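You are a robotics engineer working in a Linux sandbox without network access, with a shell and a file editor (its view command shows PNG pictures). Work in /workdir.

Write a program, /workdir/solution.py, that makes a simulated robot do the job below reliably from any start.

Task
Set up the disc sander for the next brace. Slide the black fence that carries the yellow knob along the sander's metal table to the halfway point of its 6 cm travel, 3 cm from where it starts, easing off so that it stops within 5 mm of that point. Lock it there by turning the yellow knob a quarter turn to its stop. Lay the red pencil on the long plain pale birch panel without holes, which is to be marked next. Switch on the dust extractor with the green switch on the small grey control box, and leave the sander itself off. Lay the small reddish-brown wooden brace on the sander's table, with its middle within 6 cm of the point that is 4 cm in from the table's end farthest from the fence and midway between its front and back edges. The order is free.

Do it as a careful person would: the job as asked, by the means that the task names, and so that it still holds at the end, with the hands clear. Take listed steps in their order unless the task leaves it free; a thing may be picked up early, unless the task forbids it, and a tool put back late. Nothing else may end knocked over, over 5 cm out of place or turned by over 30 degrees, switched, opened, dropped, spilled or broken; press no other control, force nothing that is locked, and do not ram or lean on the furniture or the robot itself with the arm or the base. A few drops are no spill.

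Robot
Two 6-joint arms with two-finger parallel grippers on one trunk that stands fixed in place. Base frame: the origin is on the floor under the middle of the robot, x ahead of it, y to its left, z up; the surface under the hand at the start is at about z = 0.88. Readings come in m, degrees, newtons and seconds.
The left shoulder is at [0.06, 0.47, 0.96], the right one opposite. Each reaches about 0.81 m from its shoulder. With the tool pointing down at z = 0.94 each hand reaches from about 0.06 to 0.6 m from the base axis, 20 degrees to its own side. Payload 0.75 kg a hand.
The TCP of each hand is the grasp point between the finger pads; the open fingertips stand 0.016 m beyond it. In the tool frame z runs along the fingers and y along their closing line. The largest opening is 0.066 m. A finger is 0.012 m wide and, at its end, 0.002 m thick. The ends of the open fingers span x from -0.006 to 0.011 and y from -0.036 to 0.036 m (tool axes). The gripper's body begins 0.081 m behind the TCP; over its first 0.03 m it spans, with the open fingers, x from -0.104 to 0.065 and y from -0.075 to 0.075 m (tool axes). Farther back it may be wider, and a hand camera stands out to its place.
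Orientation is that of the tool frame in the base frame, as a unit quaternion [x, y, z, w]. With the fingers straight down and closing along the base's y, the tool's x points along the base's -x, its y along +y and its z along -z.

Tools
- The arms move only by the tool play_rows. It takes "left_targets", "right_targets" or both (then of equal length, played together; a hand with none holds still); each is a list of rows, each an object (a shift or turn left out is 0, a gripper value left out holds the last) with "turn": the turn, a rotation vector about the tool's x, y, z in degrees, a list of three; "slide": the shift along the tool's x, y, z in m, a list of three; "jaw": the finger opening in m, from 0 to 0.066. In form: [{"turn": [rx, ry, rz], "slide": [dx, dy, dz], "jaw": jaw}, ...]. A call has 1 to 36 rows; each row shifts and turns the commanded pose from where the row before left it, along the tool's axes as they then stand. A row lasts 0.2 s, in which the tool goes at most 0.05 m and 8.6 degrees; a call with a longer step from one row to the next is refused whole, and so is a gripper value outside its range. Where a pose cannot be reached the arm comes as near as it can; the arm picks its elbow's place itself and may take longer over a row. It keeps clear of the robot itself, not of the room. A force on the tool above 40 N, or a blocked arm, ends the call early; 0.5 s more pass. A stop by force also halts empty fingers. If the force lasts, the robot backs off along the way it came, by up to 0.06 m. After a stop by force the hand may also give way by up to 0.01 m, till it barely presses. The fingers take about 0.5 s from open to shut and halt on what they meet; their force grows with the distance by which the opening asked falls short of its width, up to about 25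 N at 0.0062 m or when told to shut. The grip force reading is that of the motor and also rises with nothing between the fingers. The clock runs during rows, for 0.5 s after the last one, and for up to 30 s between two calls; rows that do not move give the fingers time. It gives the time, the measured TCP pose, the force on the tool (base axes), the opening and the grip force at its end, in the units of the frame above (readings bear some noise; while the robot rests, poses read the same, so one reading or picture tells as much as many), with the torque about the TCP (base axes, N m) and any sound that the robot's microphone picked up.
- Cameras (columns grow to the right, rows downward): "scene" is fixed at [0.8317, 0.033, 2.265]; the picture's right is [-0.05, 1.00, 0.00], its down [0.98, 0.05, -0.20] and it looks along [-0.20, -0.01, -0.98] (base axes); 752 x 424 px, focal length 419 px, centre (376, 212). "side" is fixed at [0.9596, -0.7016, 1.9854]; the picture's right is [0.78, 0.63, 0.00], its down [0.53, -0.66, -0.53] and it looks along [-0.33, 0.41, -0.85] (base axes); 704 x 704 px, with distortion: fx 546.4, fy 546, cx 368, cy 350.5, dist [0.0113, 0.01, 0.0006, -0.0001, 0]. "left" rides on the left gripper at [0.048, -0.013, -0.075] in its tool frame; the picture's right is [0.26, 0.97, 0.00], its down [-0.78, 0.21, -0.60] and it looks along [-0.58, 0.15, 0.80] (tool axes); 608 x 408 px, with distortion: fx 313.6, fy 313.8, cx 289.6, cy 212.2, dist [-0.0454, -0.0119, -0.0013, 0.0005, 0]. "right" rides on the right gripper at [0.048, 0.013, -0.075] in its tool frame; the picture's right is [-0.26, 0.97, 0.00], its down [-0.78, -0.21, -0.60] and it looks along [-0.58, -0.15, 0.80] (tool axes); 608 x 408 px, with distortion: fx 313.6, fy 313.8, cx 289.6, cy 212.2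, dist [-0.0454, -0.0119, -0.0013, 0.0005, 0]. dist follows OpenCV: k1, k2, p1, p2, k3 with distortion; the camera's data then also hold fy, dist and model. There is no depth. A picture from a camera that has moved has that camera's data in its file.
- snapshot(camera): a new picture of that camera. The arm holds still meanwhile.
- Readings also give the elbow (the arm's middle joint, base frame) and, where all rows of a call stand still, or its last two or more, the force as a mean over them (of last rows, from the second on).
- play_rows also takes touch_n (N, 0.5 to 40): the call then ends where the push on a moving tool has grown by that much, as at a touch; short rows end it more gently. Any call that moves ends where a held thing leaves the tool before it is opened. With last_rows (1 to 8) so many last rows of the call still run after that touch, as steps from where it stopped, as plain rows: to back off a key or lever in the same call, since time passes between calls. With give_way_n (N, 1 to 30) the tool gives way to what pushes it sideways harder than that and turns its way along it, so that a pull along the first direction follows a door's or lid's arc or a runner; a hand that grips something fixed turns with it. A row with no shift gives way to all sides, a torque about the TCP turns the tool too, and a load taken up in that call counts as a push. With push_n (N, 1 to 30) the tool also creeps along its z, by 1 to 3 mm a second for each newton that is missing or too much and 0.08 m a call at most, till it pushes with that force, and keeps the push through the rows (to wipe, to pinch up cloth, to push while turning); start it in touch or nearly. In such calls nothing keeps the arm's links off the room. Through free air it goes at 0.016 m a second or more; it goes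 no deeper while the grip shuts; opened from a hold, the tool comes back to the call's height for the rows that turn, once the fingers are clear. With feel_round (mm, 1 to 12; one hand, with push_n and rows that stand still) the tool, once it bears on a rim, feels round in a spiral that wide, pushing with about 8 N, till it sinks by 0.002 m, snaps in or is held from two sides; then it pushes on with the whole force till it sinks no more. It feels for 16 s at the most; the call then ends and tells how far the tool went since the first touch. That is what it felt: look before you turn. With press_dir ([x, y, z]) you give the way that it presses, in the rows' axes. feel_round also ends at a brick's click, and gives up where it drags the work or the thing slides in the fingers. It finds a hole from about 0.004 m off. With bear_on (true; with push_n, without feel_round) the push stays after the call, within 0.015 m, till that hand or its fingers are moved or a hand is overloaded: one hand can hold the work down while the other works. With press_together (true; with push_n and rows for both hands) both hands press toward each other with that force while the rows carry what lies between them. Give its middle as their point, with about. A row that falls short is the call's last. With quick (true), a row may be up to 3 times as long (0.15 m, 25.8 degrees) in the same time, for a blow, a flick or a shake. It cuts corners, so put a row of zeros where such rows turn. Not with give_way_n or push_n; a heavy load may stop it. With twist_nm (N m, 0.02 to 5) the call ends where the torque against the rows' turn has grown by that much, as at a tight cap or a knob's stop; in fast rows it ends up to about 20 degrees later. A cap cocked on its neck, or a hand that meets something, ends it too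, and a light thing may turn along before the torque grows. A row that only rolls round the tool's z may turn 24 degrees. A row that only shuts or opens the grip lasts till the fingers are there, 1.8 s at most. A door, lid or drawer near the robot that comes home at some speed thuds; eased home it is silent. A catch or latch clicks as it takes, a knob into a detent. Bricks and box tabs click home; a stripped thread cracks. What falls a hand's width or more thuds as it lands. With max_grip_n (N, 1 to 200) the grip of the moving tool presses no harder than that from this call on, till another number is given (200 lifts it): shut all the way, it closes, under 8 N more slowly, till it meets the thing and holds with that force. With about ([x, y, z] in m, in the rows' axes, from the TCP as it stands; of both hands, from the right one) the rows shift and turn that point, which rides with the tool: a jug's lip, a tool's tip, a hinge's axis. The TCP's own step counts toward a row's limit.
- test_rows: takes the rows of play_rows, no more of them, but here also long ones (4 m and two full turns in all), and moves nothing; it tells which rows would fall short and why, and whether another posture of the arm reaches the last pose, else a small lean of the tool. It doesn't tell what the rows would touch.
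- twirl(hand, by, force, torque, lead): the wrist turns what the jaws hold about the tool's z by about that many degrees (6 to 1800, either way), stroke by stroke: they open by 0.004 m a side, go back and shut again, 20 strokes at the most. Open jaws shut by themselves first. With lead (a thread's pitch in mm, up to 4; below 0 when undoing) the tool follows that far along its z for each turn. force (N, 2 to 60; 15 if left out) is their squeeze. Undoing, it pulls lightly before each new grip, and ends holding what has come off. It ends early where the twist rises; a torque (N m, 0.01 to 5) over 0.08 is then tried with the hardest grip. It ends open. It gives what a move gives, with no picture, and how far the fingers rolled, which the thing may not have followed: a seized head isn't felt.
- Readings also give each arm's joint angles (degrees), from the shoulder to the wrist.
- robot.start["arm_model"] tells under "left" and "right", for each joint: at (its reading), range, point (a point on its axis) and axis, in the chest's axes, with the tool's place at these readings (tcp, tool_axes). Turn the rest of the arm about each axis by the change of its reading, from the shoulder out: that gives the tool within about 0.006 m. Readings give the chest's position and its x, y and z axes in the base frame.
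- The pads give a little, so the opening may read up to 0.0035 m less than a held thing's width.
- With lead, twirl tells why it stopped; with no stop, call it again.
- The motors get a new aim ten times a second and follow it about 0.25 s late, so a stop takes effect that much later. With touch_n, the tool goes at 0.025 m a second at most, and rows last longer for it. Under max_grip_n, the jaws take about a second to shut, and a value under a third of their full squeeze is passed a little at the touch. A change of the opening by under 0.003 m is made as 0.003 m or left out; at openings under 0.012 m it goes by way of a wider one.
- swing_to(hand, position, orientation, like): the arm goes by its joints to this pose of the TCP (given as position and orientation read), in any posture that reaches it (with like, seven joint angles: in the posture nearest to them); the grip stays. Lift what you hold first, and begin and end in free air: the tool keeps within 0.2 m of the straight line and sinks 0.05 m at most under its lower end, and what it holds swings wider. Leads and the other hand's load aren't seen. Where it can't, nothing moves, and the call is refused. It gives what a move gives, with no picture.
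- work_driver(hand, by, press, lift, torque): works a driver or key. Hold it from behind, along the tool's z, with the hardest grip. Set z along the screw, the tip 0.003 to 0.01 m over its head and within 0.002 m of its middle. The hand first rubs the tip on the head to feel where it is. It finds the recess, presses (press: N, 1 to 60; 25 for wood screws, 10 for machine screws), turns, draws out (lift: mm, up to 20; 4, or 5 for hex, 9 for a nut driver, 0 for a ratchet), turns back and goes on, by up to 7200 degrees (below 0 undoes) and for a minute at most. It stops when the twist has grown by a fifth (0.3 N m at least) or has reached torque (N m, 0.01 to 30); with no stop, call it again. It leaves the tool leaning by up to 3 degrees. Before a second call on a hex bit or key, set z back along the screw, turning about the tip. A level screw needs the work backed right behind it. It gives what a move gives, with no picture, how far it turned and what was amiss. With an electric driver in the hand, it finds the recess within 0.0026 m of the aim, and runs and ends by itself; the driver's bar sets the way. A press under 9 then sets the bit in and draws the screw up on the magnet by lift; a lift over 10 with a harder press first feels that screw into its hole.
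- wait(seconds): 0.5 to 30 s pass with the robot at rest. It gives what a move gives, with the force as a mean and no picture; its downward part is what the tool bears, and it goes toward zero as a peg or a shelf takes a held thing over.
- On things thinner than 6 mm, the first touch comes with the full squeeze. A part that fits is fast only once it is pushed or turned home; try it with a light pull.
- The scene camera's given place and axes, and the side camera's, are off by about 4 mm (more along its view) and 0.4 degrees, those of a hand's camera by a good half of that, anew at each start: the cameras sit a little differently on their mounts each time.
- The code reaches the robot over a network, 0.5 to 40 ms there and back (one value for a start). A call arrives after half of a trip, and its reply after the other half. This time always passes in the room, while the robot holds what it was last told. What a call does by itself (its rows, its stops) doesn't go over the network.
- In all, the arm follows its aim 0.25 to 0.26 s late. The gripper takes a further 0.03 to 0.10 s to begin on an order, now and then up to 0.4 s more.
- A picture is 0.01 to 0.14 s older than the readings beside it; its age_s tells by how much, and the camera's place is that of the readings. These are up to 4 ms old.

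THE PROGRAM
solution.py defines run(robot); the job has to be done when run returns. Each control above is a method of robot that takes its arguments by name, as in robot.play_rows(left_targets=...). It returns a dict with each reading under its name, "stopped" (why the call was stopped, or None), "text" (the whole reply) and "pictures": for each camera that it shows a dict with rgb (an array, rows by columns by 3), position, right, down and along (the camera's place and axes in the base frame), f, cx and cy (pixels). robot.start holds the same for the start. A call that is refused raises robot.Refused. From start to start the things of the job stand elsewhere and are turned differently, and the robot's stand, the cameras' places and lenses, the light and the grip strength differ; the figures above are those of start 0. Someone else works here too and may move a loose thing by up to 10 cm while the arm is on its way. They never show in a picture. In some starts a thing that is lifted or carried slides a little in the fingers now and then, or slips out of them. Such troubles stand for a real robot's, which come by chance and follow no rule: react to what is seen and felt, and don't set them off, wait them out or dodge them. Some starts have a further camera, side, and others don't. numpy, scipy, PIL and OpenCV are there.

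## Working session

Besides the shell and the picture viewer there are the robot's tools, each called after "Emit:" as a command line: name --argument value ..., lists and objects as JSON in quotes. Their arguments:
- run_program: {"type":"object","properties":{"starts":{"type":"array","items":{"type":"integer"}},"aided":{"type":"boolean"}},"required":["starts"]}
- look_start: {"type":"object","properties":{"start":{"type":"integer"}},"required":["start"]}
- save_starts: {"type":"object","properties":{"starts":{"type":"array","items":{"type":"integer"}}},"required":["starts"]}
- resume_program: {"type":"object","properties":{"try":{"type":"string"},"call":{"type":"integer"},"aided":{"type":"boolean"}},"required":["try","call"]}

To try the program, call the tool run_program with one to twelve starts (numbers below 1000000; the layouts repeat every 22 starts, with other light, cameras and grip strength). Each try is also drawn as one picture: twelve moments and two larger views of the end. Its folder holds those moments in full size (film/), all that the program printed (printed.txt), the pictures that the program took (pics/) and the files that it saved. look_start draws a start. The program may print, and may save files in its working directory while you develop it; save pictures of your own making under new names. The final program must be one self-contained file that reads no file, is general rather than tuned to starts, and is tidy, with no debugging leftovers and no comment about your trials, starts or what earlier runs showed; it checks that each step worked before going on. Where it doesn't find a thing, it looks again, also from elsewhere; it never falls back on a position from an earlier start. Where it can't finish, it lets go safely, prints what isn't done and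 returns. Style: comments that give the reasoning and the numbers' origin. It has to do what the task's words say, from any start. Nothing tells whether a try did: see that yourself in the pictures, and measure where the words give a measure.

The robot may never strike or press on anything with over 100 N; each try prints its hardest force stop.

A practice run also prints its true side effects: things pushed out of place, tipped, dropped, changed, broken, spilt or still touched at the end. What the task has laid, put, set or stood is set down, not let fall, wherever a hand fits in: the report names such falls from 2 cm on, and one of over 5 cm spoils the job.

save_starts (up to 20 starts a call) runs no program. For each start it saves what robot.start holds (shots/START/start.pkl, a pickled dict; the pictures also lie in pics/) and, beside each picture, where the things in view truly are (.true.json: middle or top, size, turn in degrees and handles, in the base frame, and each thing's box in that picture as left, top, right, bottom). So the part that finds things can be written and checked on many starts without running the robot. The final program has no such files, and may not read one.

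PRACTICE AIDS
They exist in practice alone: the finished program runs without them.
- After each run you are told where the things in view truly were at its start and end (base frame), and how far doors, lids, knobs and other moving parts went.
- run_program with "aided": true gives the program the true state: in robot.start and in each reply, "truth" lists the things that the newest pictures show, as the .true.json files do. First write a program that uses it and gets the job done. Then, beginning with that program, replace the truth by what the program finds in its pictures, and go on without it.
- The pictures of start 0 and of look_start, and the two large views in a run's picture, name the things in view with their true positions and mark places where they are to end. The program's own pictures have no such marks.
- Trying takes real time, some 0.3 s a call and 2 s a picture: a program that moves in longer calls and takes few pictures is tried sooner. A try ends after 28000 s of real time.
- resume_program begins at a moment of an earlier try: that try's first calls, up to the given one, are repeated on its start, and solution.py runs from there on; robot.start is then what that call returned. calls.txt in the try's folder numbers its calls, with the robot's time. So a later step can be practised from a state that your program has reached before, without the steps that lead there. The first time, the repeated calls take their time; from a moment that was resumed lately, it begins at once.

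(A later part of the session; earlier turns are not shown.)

View /workdir/runs/035_start1000/film.png

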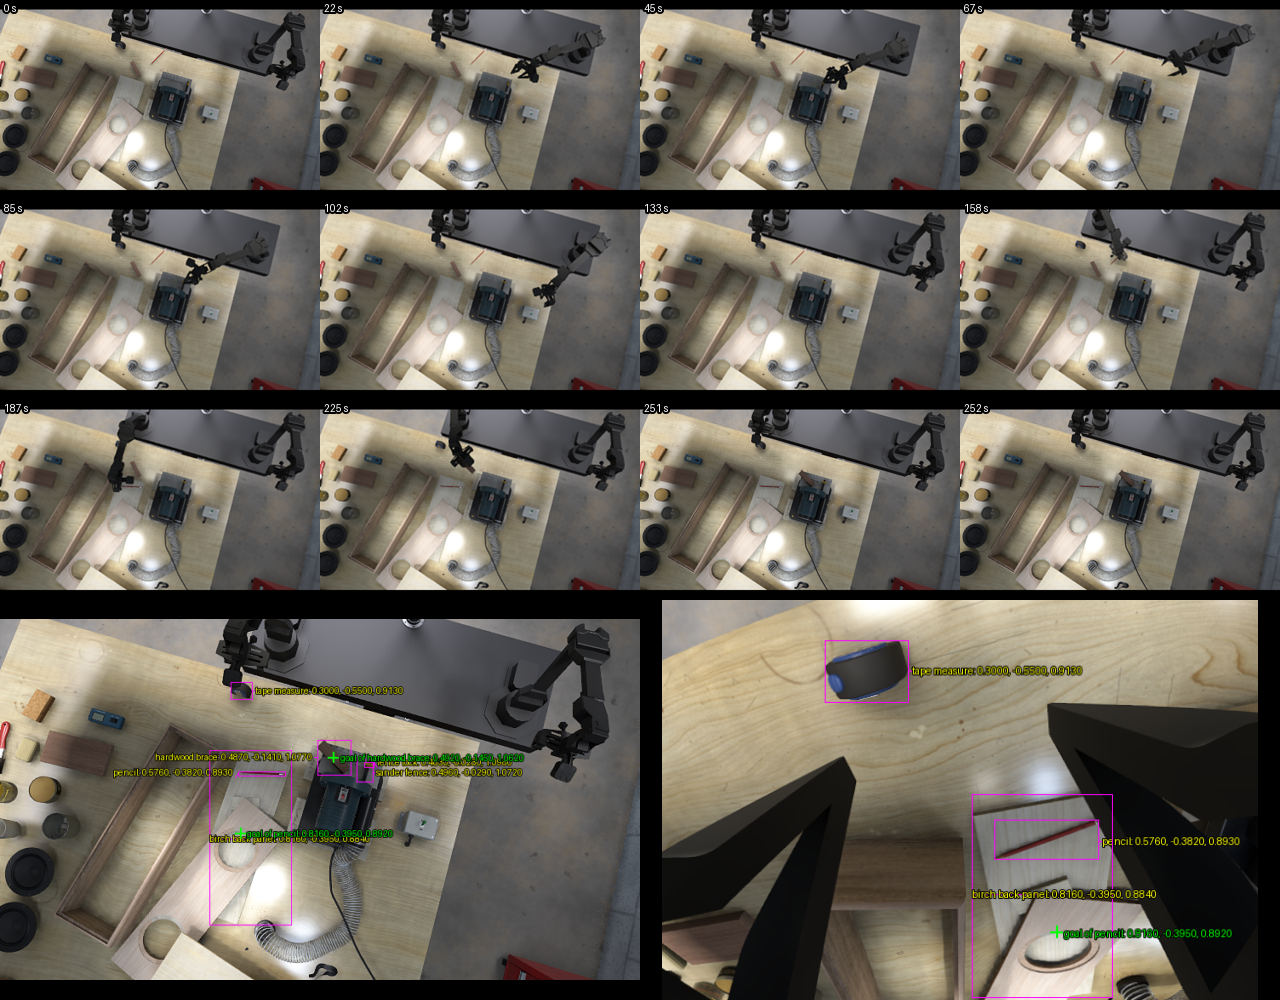

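Emit:
run_program --starts '[1012,1013,1014,1015,1016,1017,1018,1019,1020,1021]'

```text
start 1012: the program ran to its end; ended at 235 s after 140 calls; force stops 0; side effects: none; picture: runs/036_start1012/film.png
truly, at the start (base frame, m): sander fence middle [0.496, 0.048, 1.072], slid to 0.0 (shut 0.0, open 0.06); fence lock middle [0.483, 0.049, 1.098], turned to 0.0 degrees (shut 0.0, open 90.0); pencil middle [0.369, -0.256, 0.884], turned -103.0 degrees; birch back panel middle [0.816, -0.345, 0.884], turned -1.0 degrees; extractor switch middle [0.607, 0.27, 0.957], turned to -22.0 degrees (shut -22.0, open 22.0); hardwood brace middle [0.45, -0.27, 0.895], turned -90.0 degrees; sander table top [0.493, -0.065, 1.062], turned -90.0 degrees; tape measure middle [0.3, -0.5, 0.913], turned -90.0 degrees
truly, at the end (base frame, m): sander fence middle [0.496, 0.018, 1.072], slid to 0.0299 (shut 0.0, open 0.06); fence lock middle [0.483, 0.019, 1.098], turned to 90.0 degrees (shut 0.0, open 90.0); pencil middle [0.578, -0.333, 0.893], turned -106.0 degrees; birch back panel middle [0.816, -0.345, 0.884], turned -2.0 degrees; extractor switch middle [0.593, 0.27, 0.957], turned to 21.6 degrees (shut -22.0, open 22.0); hardwood brace middle [0.489, -0.082, 1.077], turned -120.0 degrees; sander table top [0.493, -0.065, 1.062], turned -90.0 degrees; tape measure middle [0.3, -0.5, 0.913], turned -90.0 degrees
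truly, parts that move: sander fence slides from 0 (shut) to 60 (open) mm: 0 at the start, 0 to 31.9 on the way, 29.9 at the end; fence lock turns from 0 (shut) to 90 (open) degrees: 0 at the start, 0 to 90 on the way, 90 at the end; extractor switch turns from -22 (shut) to 22 (open) degrees: -22 at the start, -22 to 21.6 on the way, 21.6 at the end; sander switch turns from -22 (shut) to 22 (open) degrees: -22 at the start, -22 to -22 on the way, -22 at the end; sanding disc turns from 0 (shut) to 360 (open) degrees: -0 at the start, -0 to -0 on the way, -0 at the end
Carrying the brace: the right arm was stopped: stopped in row 7 (right hand): the held thing left the tool; the commanded pose is now the measured one
Trying to lay the brace on the sander's table: the brace slipped out of the fingers

start 1013: the program ran to its end; ended at 216 s after 126 calls; force stops 0; side effects: none; picture: runs/036_start1013/film.png
truly, at the start (base frame, m): sander fence middle [0.496, 0.048, 1.072], slid to 0.0 (shut 0.0, open 0.06); fence lock middle [0.483, 0.049, 1.098], turned to 0.0 degrees (shut 0.0, open 90.0); pencil middle [0.365, -0.255, 0.884], turned -24.0 degrees; birch back panel middle [0.816, -0.345, 0.884], turned -1.0 degrees; extractor switch middle [0.607, 0.27, 0.957], turned to -22.0 degrees (shut -22.0, open 22.0); hardwood brace middle [0.432, -0.367, 0.895], turned -88.0 degrees; sander table top [0.493, -0.065, 1.062], turned -90.0 degrees; tape measure middle [0.3, -0.5, 0.913], turned -90.0 degrees
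truly, at the end (base frame, m): sander fence middle [0.496, 0.019, 1.072], slid to 0.0288 (shut 0.0, open 0.06); fence lock middle [0.483, 0.021, 1.098], turned to 90.0 degrees (shut 0.0, open 90.0); pencil middle [0.575, -0.334, 0.893], turned -76.0 degrees; birch back panel middle [0.815, -0.345, 0.884], turned -1.0 degrees; extractor switch middle [0.593, 0.27, 0.957], turned to 21.1 degrees (shut -22.0, open 22.0); hardwood brace middle [0.484, -0.081, 1.077], turned -120.0 degrees; sander table top [0.493, -0.065, 1.062], turned -90.0 degrees; tape measure middle [0.3, -0.5, 0.913], turned -90.0 degrees
truly, parts that move: sander fence slides from 0 (shut) to 60 (open) mm: 0 at the start, 0 to 32.7 on the way, 28.8 at the end; fence lock turns from 0 (shut) to 90 (open) degrees: 0 at the start, 0 to 90 on the way, 90 at the end; extractor switch turns from -22 (shut) to 22 (open) degrees: -22 at the start, -22 to 21.1 on the way, 21.1 at the end; sander switch turns from -22 (shut) to 22 (open) degrees: -22 at the start, -22 to -22 on the way, -22 at the end; sanding disc turns from 0 (shut) to 360 (open) degrees: -0 at the start, -0 to -0 on the way, -0 at the end

start 1014: the program ran to its end; ended at 209 s after 125 calls; force stops 0; side effects: none; picture: runs/036_start1014/film.png
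truly, at the start (base frame, m): sander fence middle [0.496, -0.002, 1.072], slid to 0.0 (shut 0.0, open 0.06); fence lock middle [0.483, -0.001, 1.098], turned to 0.0 degrees (shut 0.0, open 90.0); pencil middle [0.37, -0.371, 0.884], turned -102.0 degrees; birch back panel middle [0.816, -0.395, 0.884], turned -1.0 degrees; extractor switch middle [0.607, 0.22, 0.957], turned to -22.0 degrees (shut -22.0, open 22.0); hardwood brace middle [0.432, -0.346, 0.895], turned 100.0 degrees; sander table top [0.493, -0.115, 1.062], turned -90.0 degrees; tape measure middle [0.3, -0.55, 0.913], turned -90.0 degrees
truly, at the end (base frame, m): sander fence middle [0.496, -0.032, 1.072], slid to 0.0304 (shut 0.0, open 0.06); fence lock middle [0.483, -0.031, 1.098], turned to 90.0 degrees (shut 0.0, open 90.0); pencil middle [0.581, -0.386, 0.893], turned -107.0 degrees; birch back panel middle [0.814, -0.394, 0.884], turned -2.0 degrees; extractor switch middle [0.593, 0.22, 0.957], turned to 22.0 degrees (shut -22.0, open 22.0); hardwood brace middle [0.488, -0.122, 1.077], turned 60.0 degrees; sander table top [0.493, -0.115, 1.062], turned -90.0 degrees; tape measure middle [0.3, -0.55, 0.913], turned -90.0 degrees
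truly, parts that move: sander fence slides from 0 (shut) to 60 (open) mm: 0 at the start, 0 to 31.6 on the way, 30.4 at the end; fence lock turns from 0 (shut) to 90 (open) degrees: 0 at the start, 0 to 90 on the way, 90 at the end; extractor switch turns from -22 (shut) to 22 (open) degrees: -22 at the start, -22 to 22 on the way, 22 at the end; sander switch turns from -22 (shut) to 22 (open) degrees: -22 at the start, -22 to -22 on the way, -22 at the end; sanding disc turns from 0 (shut) to 360 (open) degrees: -0 at the start, -0 to -0 on the way, -0 at the end

start 1015: the program ran to its end; ended at 229 s after 132 calls; force stops 0; side effects: none; picture: runs/036_start1015/film.png
truly, at the start (base frame, m): sander fence middle [0.496, -0.002, 1.072], slid to 0.0 (shut 0.0, open 0.06); fence lock middle [0.483, -0.001, 1.098], turned to 0.0 degrees (shut 0.0, open 90.0); pencil middle [0.331, -0.169, 0.884], turned 18.0 degrees; birch back panel middle [0.816, -0.395, 0.884], turned -1.0 degrees; extractor switch middle [0.607, 0.22, 0.957], turned to -22.0 degrees (shut -22.0, open 22.0); hardwood brace middle [0.44, -0.426, 0.895], turned -6.0 degrees; sander table top [0.493, -0.115, 1.062], turned -90.0 degrees; tape measure middle [0.3, -0.55, 0.913], turned -90.0 degrees
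truly, at the end (base frame, m): sander fence middle [0.496, -0.029, 1.072], slid to 0.0275 (shut 0.0, open 0.06); fence lock middle [0.483, -0.028, 1.098], turned to 90.0 degrees (shut 0.0, open 90.0); pencil middle [0.577, -0.383, 0.893], turned -75.0 degrees; birch back panel middle [0.815, -0.395, 0.884], turned -1.0 degrees; extractor switch middle [0.593, 0.22, 0.957], turned to 22.0 degrees (shut -22.0, open 22.0); hardwood brace middle [0.487, -0.142, 1.077], turned 60.0 degrees; sander table top [0.493, -0.115, 1.062], turned -90.0 degrees; tape measure middle [0.3, -0.55, 0.913], turned -90.0 degrees
truly, parts that move: sander fence slides from 0 (shut) to 60 (open) mm: 0 at the start, 0 to 33.4 on the way, 27.5 at the end; fence lock turns from 0 (shut) to 90 (open) degrees: 0 at the start, 0 to 90 on the way, 90 at the end; extractor switch turns from -22 (shut) to 22 (open) degrees: -22 at the start, -22 to 22 on the way, 22 at the end; sander switch turns from -22 (shut) to 22 (open) degrees: -22 at the start, -22 to -22 on the way, -22 at the end; sanding disc turns from 0 (shut) to 360 (open) degrees: -0 at the start, -0 to -0 on the way, -0 at the end

start 1016: the program ran to its end; ended at 212 s after 121 calls; force stops 0; side effects: none; picture: runs/036_start1016/film.png
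truly, at the start (base frame, m): sander fence middle [0.496, 0.048, 1.072], slid to 0.0 (shut 0.0, open 0.06); fence lock middle [0.483, 0.049, 1.098], turned to 0.0 degrees (shut 0.0, open 90.0); pencil middle [0.261, -0.146, 0.884], turned -68.0 degrees; birch back panel middle [0.816, -0.345, 0.884], turned -1.0 degrees; extractor switch middle [0.607, 0.27, 0.957], turned to -22.0 degrees (shut -22.0, open 22.0); hardwood brace middle [0.436, -0.28, 0.895], turned -107.0 degrees; sander table top [0.493, -0.065, 1.062], turned -90.0 degrees; tape measure middle [0.3, -0.5, 0.913], turned -90.0 degrees
truly, at the end (base frame, m): sander fence middle [0.496, 0.018, 1.072], slid to 0.0308 (shut 0.0, open 0.06); fence lock middle [0.483, 0.019, 1.098], turned to 90.0 degrees (shut 0.0, open 90.0); pencil middle [0.579, -0.333, 0.893], turned -107.0 degrees; birch back panel middle [0.816, -0.345, 0.884], turned -2.0 degrees; extractor switch middle [0.593, 0.27, 0.957], turned to 22.0 degrees (shut -22.0, open 22.0); hardwood brace middle [0.487, -0.082, 1.077], turned -119.0 degrees; sander table top [0.493, -0.065, 1.062], turned -90.0 degrees; tape measure middle [0.3, -0.5, 0.913], turned -90.0 degrees
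truly, parts that move: sander fence slides from 0 (shut) to 60 (open) mm: 0 at the start, 0 to 30.8 on the way, 30.8 at the end; fence lock turns from 0 (shut) to 90 (open) degrees: 0 at the start, 0 to 90 on the way, 90 at the end; extractor switch turns from -22 (shut) to 22 (open) degrees: -22 at the start, -22 to 22 on the way, 22 at the end; sander switch turns from -22 (shut) to 22 (open) degrees: -22 at the start, -22 to -22 on the way, -22 at the end; sanding disc turns from 0 (shut) to 360 (open) degrees: -0 at the start, -0 to -0 on the way, -0 at the end

start 1017: the program ran to its end; ended at 212 s after 122 calls; force stops 0; side effects: none; picture: runs/036_start1017/film.png
truly, at the start (base frame, m): sander fence middle [0.496, -0.002, 1.072], slid to 0.0 (shut 0.0, open 0.06); fence lock middle [0.483, -0.001, 1.098], turned to 0.0 degrees (shut 0.0, open 90.0); pencil middle [0.286, -0.307, 0.884], turned 82.0 degrees; birch back panel middle [0.816, -0.395, 0.884], turned -1.0 degrees; extractor switch middle [0.607, 0.22, 0.957], turned to -22.0 degrees (shut -22.0, open 22.0); hardwood brace middle [0.45, -0.385, 0.895], turned 72.0 degrees; sander table top [0.493, -0.115, 1.062], turned -90.0 degrees; tape measure middle [0.3, -0.55, 0.913], turned -90.0 degrees
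truly, at the end (base frame, m): sander fence middle [0.496, -0.031, 1.072], slid to 0.0298 (shut 0.0, open 0.06); fence lock middle [0.483, -0.03, 1.098], turned to 90.0 degrees (shut 0.0, open 90.0); pencil middle [0.572, -0.393, 0.893], turned 73.0 degrees; birch back panel middle [0.816, -0.395, 0.884], turned -2.0 degrees; extractor switch middle [0.593, 0.22, 0.957], turned to 22.0 degrees (shut -22.0, open 22.0); hardwood brace middle [0.486, -0.131, 1.077], turned 61.0 degrees; sander table top [0.493, -0.115, 1.062], turned -90.0 degrees; tape measure middle [0.3, -0.55, 0.913], turned -90.0 degrees
truly, parts that move: sander fence slides from 0 (shut) to 60 (open) mm: 0 at the start, 0 to 32.3 on the way, 29.8 at the end; fence lock turns from 0 (shut) to 90 (open) degrees: 0 at the start, 0 to 90 on the way, 90 at the end; extractor switch turns from -22 (shut) to 22 (open) degrees: -22 at the start, -22 to 22 on the way, 22 at the end; sander switch turns from -22 (shut) to 22 (open) degrees: -22 at the start, -22 to -22 on the way, -22 at the end; sanding disc turns from 0 (shut) to 360 (open) degrees: -0 at the start, -0 to -0 on the way, -0 at the end

start 1018: the program ran to its end; ended at 226 s after 128 calls; force stops 0; side effects: none; picture: runs/036_start1018/film.png
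truly, at the start (base frame, m): sander fence middle [0.496, -0.002, 1.072], slid to 0.0 (shut 0.0, open 0.06); fence lock middle [0.483, -0.001, 1.098], turned to 0.0 degrees (shut 0.0, open 90.0); pencil middle [0.313, -0.199, 0.884], turned -153.0 degrees; birch back panel middle [0.816, -0.395, 0.884], turned -1.0 degrees; extractor switch middle [0.607, 0.22, 0.957], turned to -22.0 degrees (shut -22.0, open 22.0); hardwood brace middle [0.435, -0.41, 0.895], turned -69.0 degrees; sander table top [0.493, -0.115, 1.062], turned -90.0 degrees; tape measure middle [0.3, -0.55, 0.913], turned -90.0 degrees
truly, at the end (base frame, m): sander fence middle [0.496, -0.03, 1.072], slid to 0.0288 (shut 0.0, open 0.06); fence lock middle [0.483, -0.029, 1.098], turned to 90.0 degrees (shut 0.0, open 90.0); pencil middle [0.577, -0.393, 0.893], turned 102.0 degrees; birch back panel middle [0.814, -0.395, 0.884], turned -1.0 degrees; extractor switch middle [0.593, 0.22, 0.957], turned to 22.0 degrees (shut -22.0, open 22.0); hardwood brace middle [0.485, -0.132, 1.077], turned -120.0 degrees; sander table top [0.493, -0.115, 1.062], turned -90.0 degrees; tape measure middle [0.3, -0.55, 0.913], turned -90.0 degrees
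truly, parts that move: sander fence slides from 0 (shut) to 60 (open) mm: 0 at the start, 0 to 32.1 on the way, 28.8 at the end; fence lock turns from 0 (shut) to 90 (open) degrees: 0 at the start, 0 to 90 on the way, 90 at the end; extractor switch turns from -22 (shut) to 22 (open) degrees: -22 at the start, -22 to 22 on the way, 22 at the end; sander switch turns from -22 (shut) to 22 (open) degrees: -22 at the start, -22 to -22 on the way, -22 at the end; sanding disc turns from 0 (shut) to 360 (open) degrees: -0 at the start, -0 to -0 on the way, -0 at the end

start 1019: the program ran to its end; ended at 220 s after 127 calls; force stops 0; side effects: none; picture: runs/036_start1019/film.png
truly, at the start (base frame, m): sander fence middle [0.496, -0.002, 1.072], slid to 0.0 (shut 0.0, open 0.06); fence lock middle [0.483, -0.001, 1.098], turned to 0.0 degrees (shut 0.0, open 90.0); pencil middle [0.301, -0.354, 0.884], turned -95.0 degrees; birch back panel middle [0.816, -0.395, 0.884], turned -1.0 degrees; extractor switch middle [0.607, 0.22, 0.957], turned to -22.0 degrees (shut -22.0, open 22.0); hardwood brace middle [0.43, -0.416, 0.895], turned 49.0 degrees; sander table top [0.493, -0.115, 1.062], turned -90.0 degrees; tape measure middle [0.3, -0.55, 0.913], turned -90.0 degrees
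truly, at the end (base frame, m): sander fence middle [0.496, -0.03, 1.072], slid to 0.0287 (shut 0.0, open 0.06); fence lock middle [0.483, -0.029, 1.098], turned to 90.0 degrees (shut 0.0, open 90.0); pencil middle [0.576, -0.386, 0.893], turned -105.0 degrees; birch back panel middle [0.819, -0.395, 0.884], turned -1.0 degrees; extractor switch middle [0.593, 0.22, 0.957], turned to 22.0 degrees (shut -22.0, open 22.0); hardwood brace middle [0.491, -0.143, 1.077], turned 61.0 degrees; sander table top [0.493, -0.115, 1.062], turned -90.0 degrees; tape measure middle [0.3, -0.55, 0.913], turned -90.0 degrees
truly, parts that move: sander fence slides from 0 (shut) to 60 (open) mm: 0 at the start, 0 to 34.2 on the way, 28.7 at the end; fence lock turns from 0 (shut) to 90 (open) degrees: 0 at the start, 0 to 90 on the way, 90 at the end; extractor switch turns from -22 (shut) to 22 (open) degrees: -22 at the start, -22 to 22 on the way, 22 at the end; sander switch turns from -22 (shut) to 22 (open) degrees: -22 at the start, -22 to -22 on the way, -22 at the end; sanding disc turns from 0 (shut) to 360 (open) degrees: -0 at the start, -0 to -0 on the way, -0 at the end

start 1020: the program ran to its end; ended at 205 s after 114 calls; force stops 0; side effects: none; picture: runs/036_start1020/film.png
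truly, at the start (base frame, m): sander fence middle [0.496, 0.048, 1.072], slid to 0.0 (shut 0.0, open 0.06); fence lock middle [0.483, 0.049, 1.098], turned to 0.0 degrees (shut 0.0, open 90.0); pencil middle [0.31, -0.356, 0.884], turned 50.0 degrees; birch back panel middle [0.816, -0.345, 0.884], turned -1.0 degrees; extractor switch middle [0.607, 0.27, 0.957], turned to -22.0 degrees (shut -22.0, open 22.0); hardwood brace middle [0.476, -0.355, 0.895], turned 96.0 degrees; sander table top [0.493, -0.065, 1.062], turned -90.0 degrees; tape measure middle [0.3, -0.5, 0.913], turned -90.0 degrees
truly, at the end (base frame, m): sander fence middle [0.496, 0.018, 1.072], slid to 0.03 (shut 0.0, open 0.06); fence lock middle [0.483, 0.019, 1.098], turned to 90.0 degrees (shut 0.0, open 90.0); pencil middle [0.575, -0.345, 0.893], turned 74.0 degrees; birch back panel middle [0.816, -0.345, 0.884], turned -2.0 degrees; extractor switch middle [0.593, 0.27, 0.957], turned to 22.0 degrees (shut -22.0, open 22.0); hardwood brace middle [0.489, -0.08, 1.077], turned -119.0 degrees; sander table top [0.493, -0.065, 1.062], turned -90.0 degrees; tape measure middle [0.3, -0.5, 0.913], turned -90.0 degrees
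truly, parts that move: sander fence slides from 0 (shut) to 60 (open) mm: 0 at the start, 0 to 30 on the way, 30 at the end; fence lock turns from 0 (shut) to 90 (open) degrees: 0 at the start, 0 to 90 on the way, 90 at the end; extractor switch turns from -22 (shut) to 22 (open) degrees: -22 at the start, -22 to 22 on the way, 22 at the end; sander switch turns from -22 (shut) to 22 (open) degrees: -22 at the start, -22 to -22 on the way, -22 at the end; sanding disc turns from 0 (shut) to 360 (open) degrees: -0 at the start, -0 to -0 on the way, -0 at the end

start 1021: the program ran to its end; ended at 221 s after 121 calls; force stops 0; side effects: none; picture: runs/036_start1021/film.png
truly, at the start (base frame, m): sander fence middle [0.496, -0.102, 1.072], slid to 0.0 (shut 0.0, open 0.06); fence lock middle [0.483, -0.101, 1.098], turned to 0.0 degrees (shut 0.0, open 90.0); pencil middle [0.253, -0.508, 0.884], turned 102.0 degrees; birch back panel middle [0.816, -0.495, 0.884], turned -1.0 degrees; extractor switch middle [0.607, 0.12, 0.957], turned to -22.0 degrees (shut -22.0, open 22.0); hardwood brace middle [0.438, -0.496, 0.895], turned -168.0 degrees; sander table top [0.493, -0.215, 1.062], turned -90.0 degrees; tape measure middle [0.3, -0.65, 0.913], turned -90.0 degrees; sanding disc middle [0.551, -0.18, 1.07], turned to -0.0 degrees (shut 0.0, open 360.0); sander switch middle [0.61, -0.18, 1.159], turned to -22.0 degrees (shut -22.0, open 22.0)
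truly, at the end (base frame, m): sander fence middle [0.496, -0.131, 1.072], slid to 0.0296 (shut 0.0, open 0.06); fence lock middle [0.483, -0.13, 1.098], turned to 90.0 degrees (shut 0.0, open 90.0); pencil middle [0.577, -0.498, 0.893], turned 104.0 degrees; birch back panel middle [0.816, -0.495, 0.884], turned -1.0 degrees; extractor switch middle [0.593, 0.12, 0.957], turned to 22.0 degrees (shut -22.0, open 22.0); hardwood brace middle [0.489, -0.225, 1.077], turned -120.0 degrees; sander table top [0.492, -0.215, 1.062], turned -90.0 degrees; tape measure middle [0.3, -0.65, 0.913], turned -90.0 degrees; sanding disc middle [0.551, -0.18, 1.07], turned to -0.0 degrees (shut 0.0, open 360.0); sander switch middle [0.61, -0.18, 1.159], turned to -22.0 degrees (shut -22.0, open 22.0)
truly, parts that move: sander fence slides from 0 (shut) to 60 (open) mm: 0 at the start, 0 to 29.6 on the way, 29.6 at the end; fence lock turns from 0 (shut) to 90 (open) degrees: 0 at the start, 0 to 90 on the way, 90 at the end; extractor switch turns from -22 (shut) to 22 (open) degrees: -22 at the start, -22 to 22 on the way, 22 at the end; sanding disc turns from 0 (shut) to 360 (open) degrees: -0 at the start, -0 to -0 on the way, -0 at the end; sander switch turns from -22 (shut) to 22 (open) degrees: -22 at the start, -22 to -22 on the way, -22 at the end
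```

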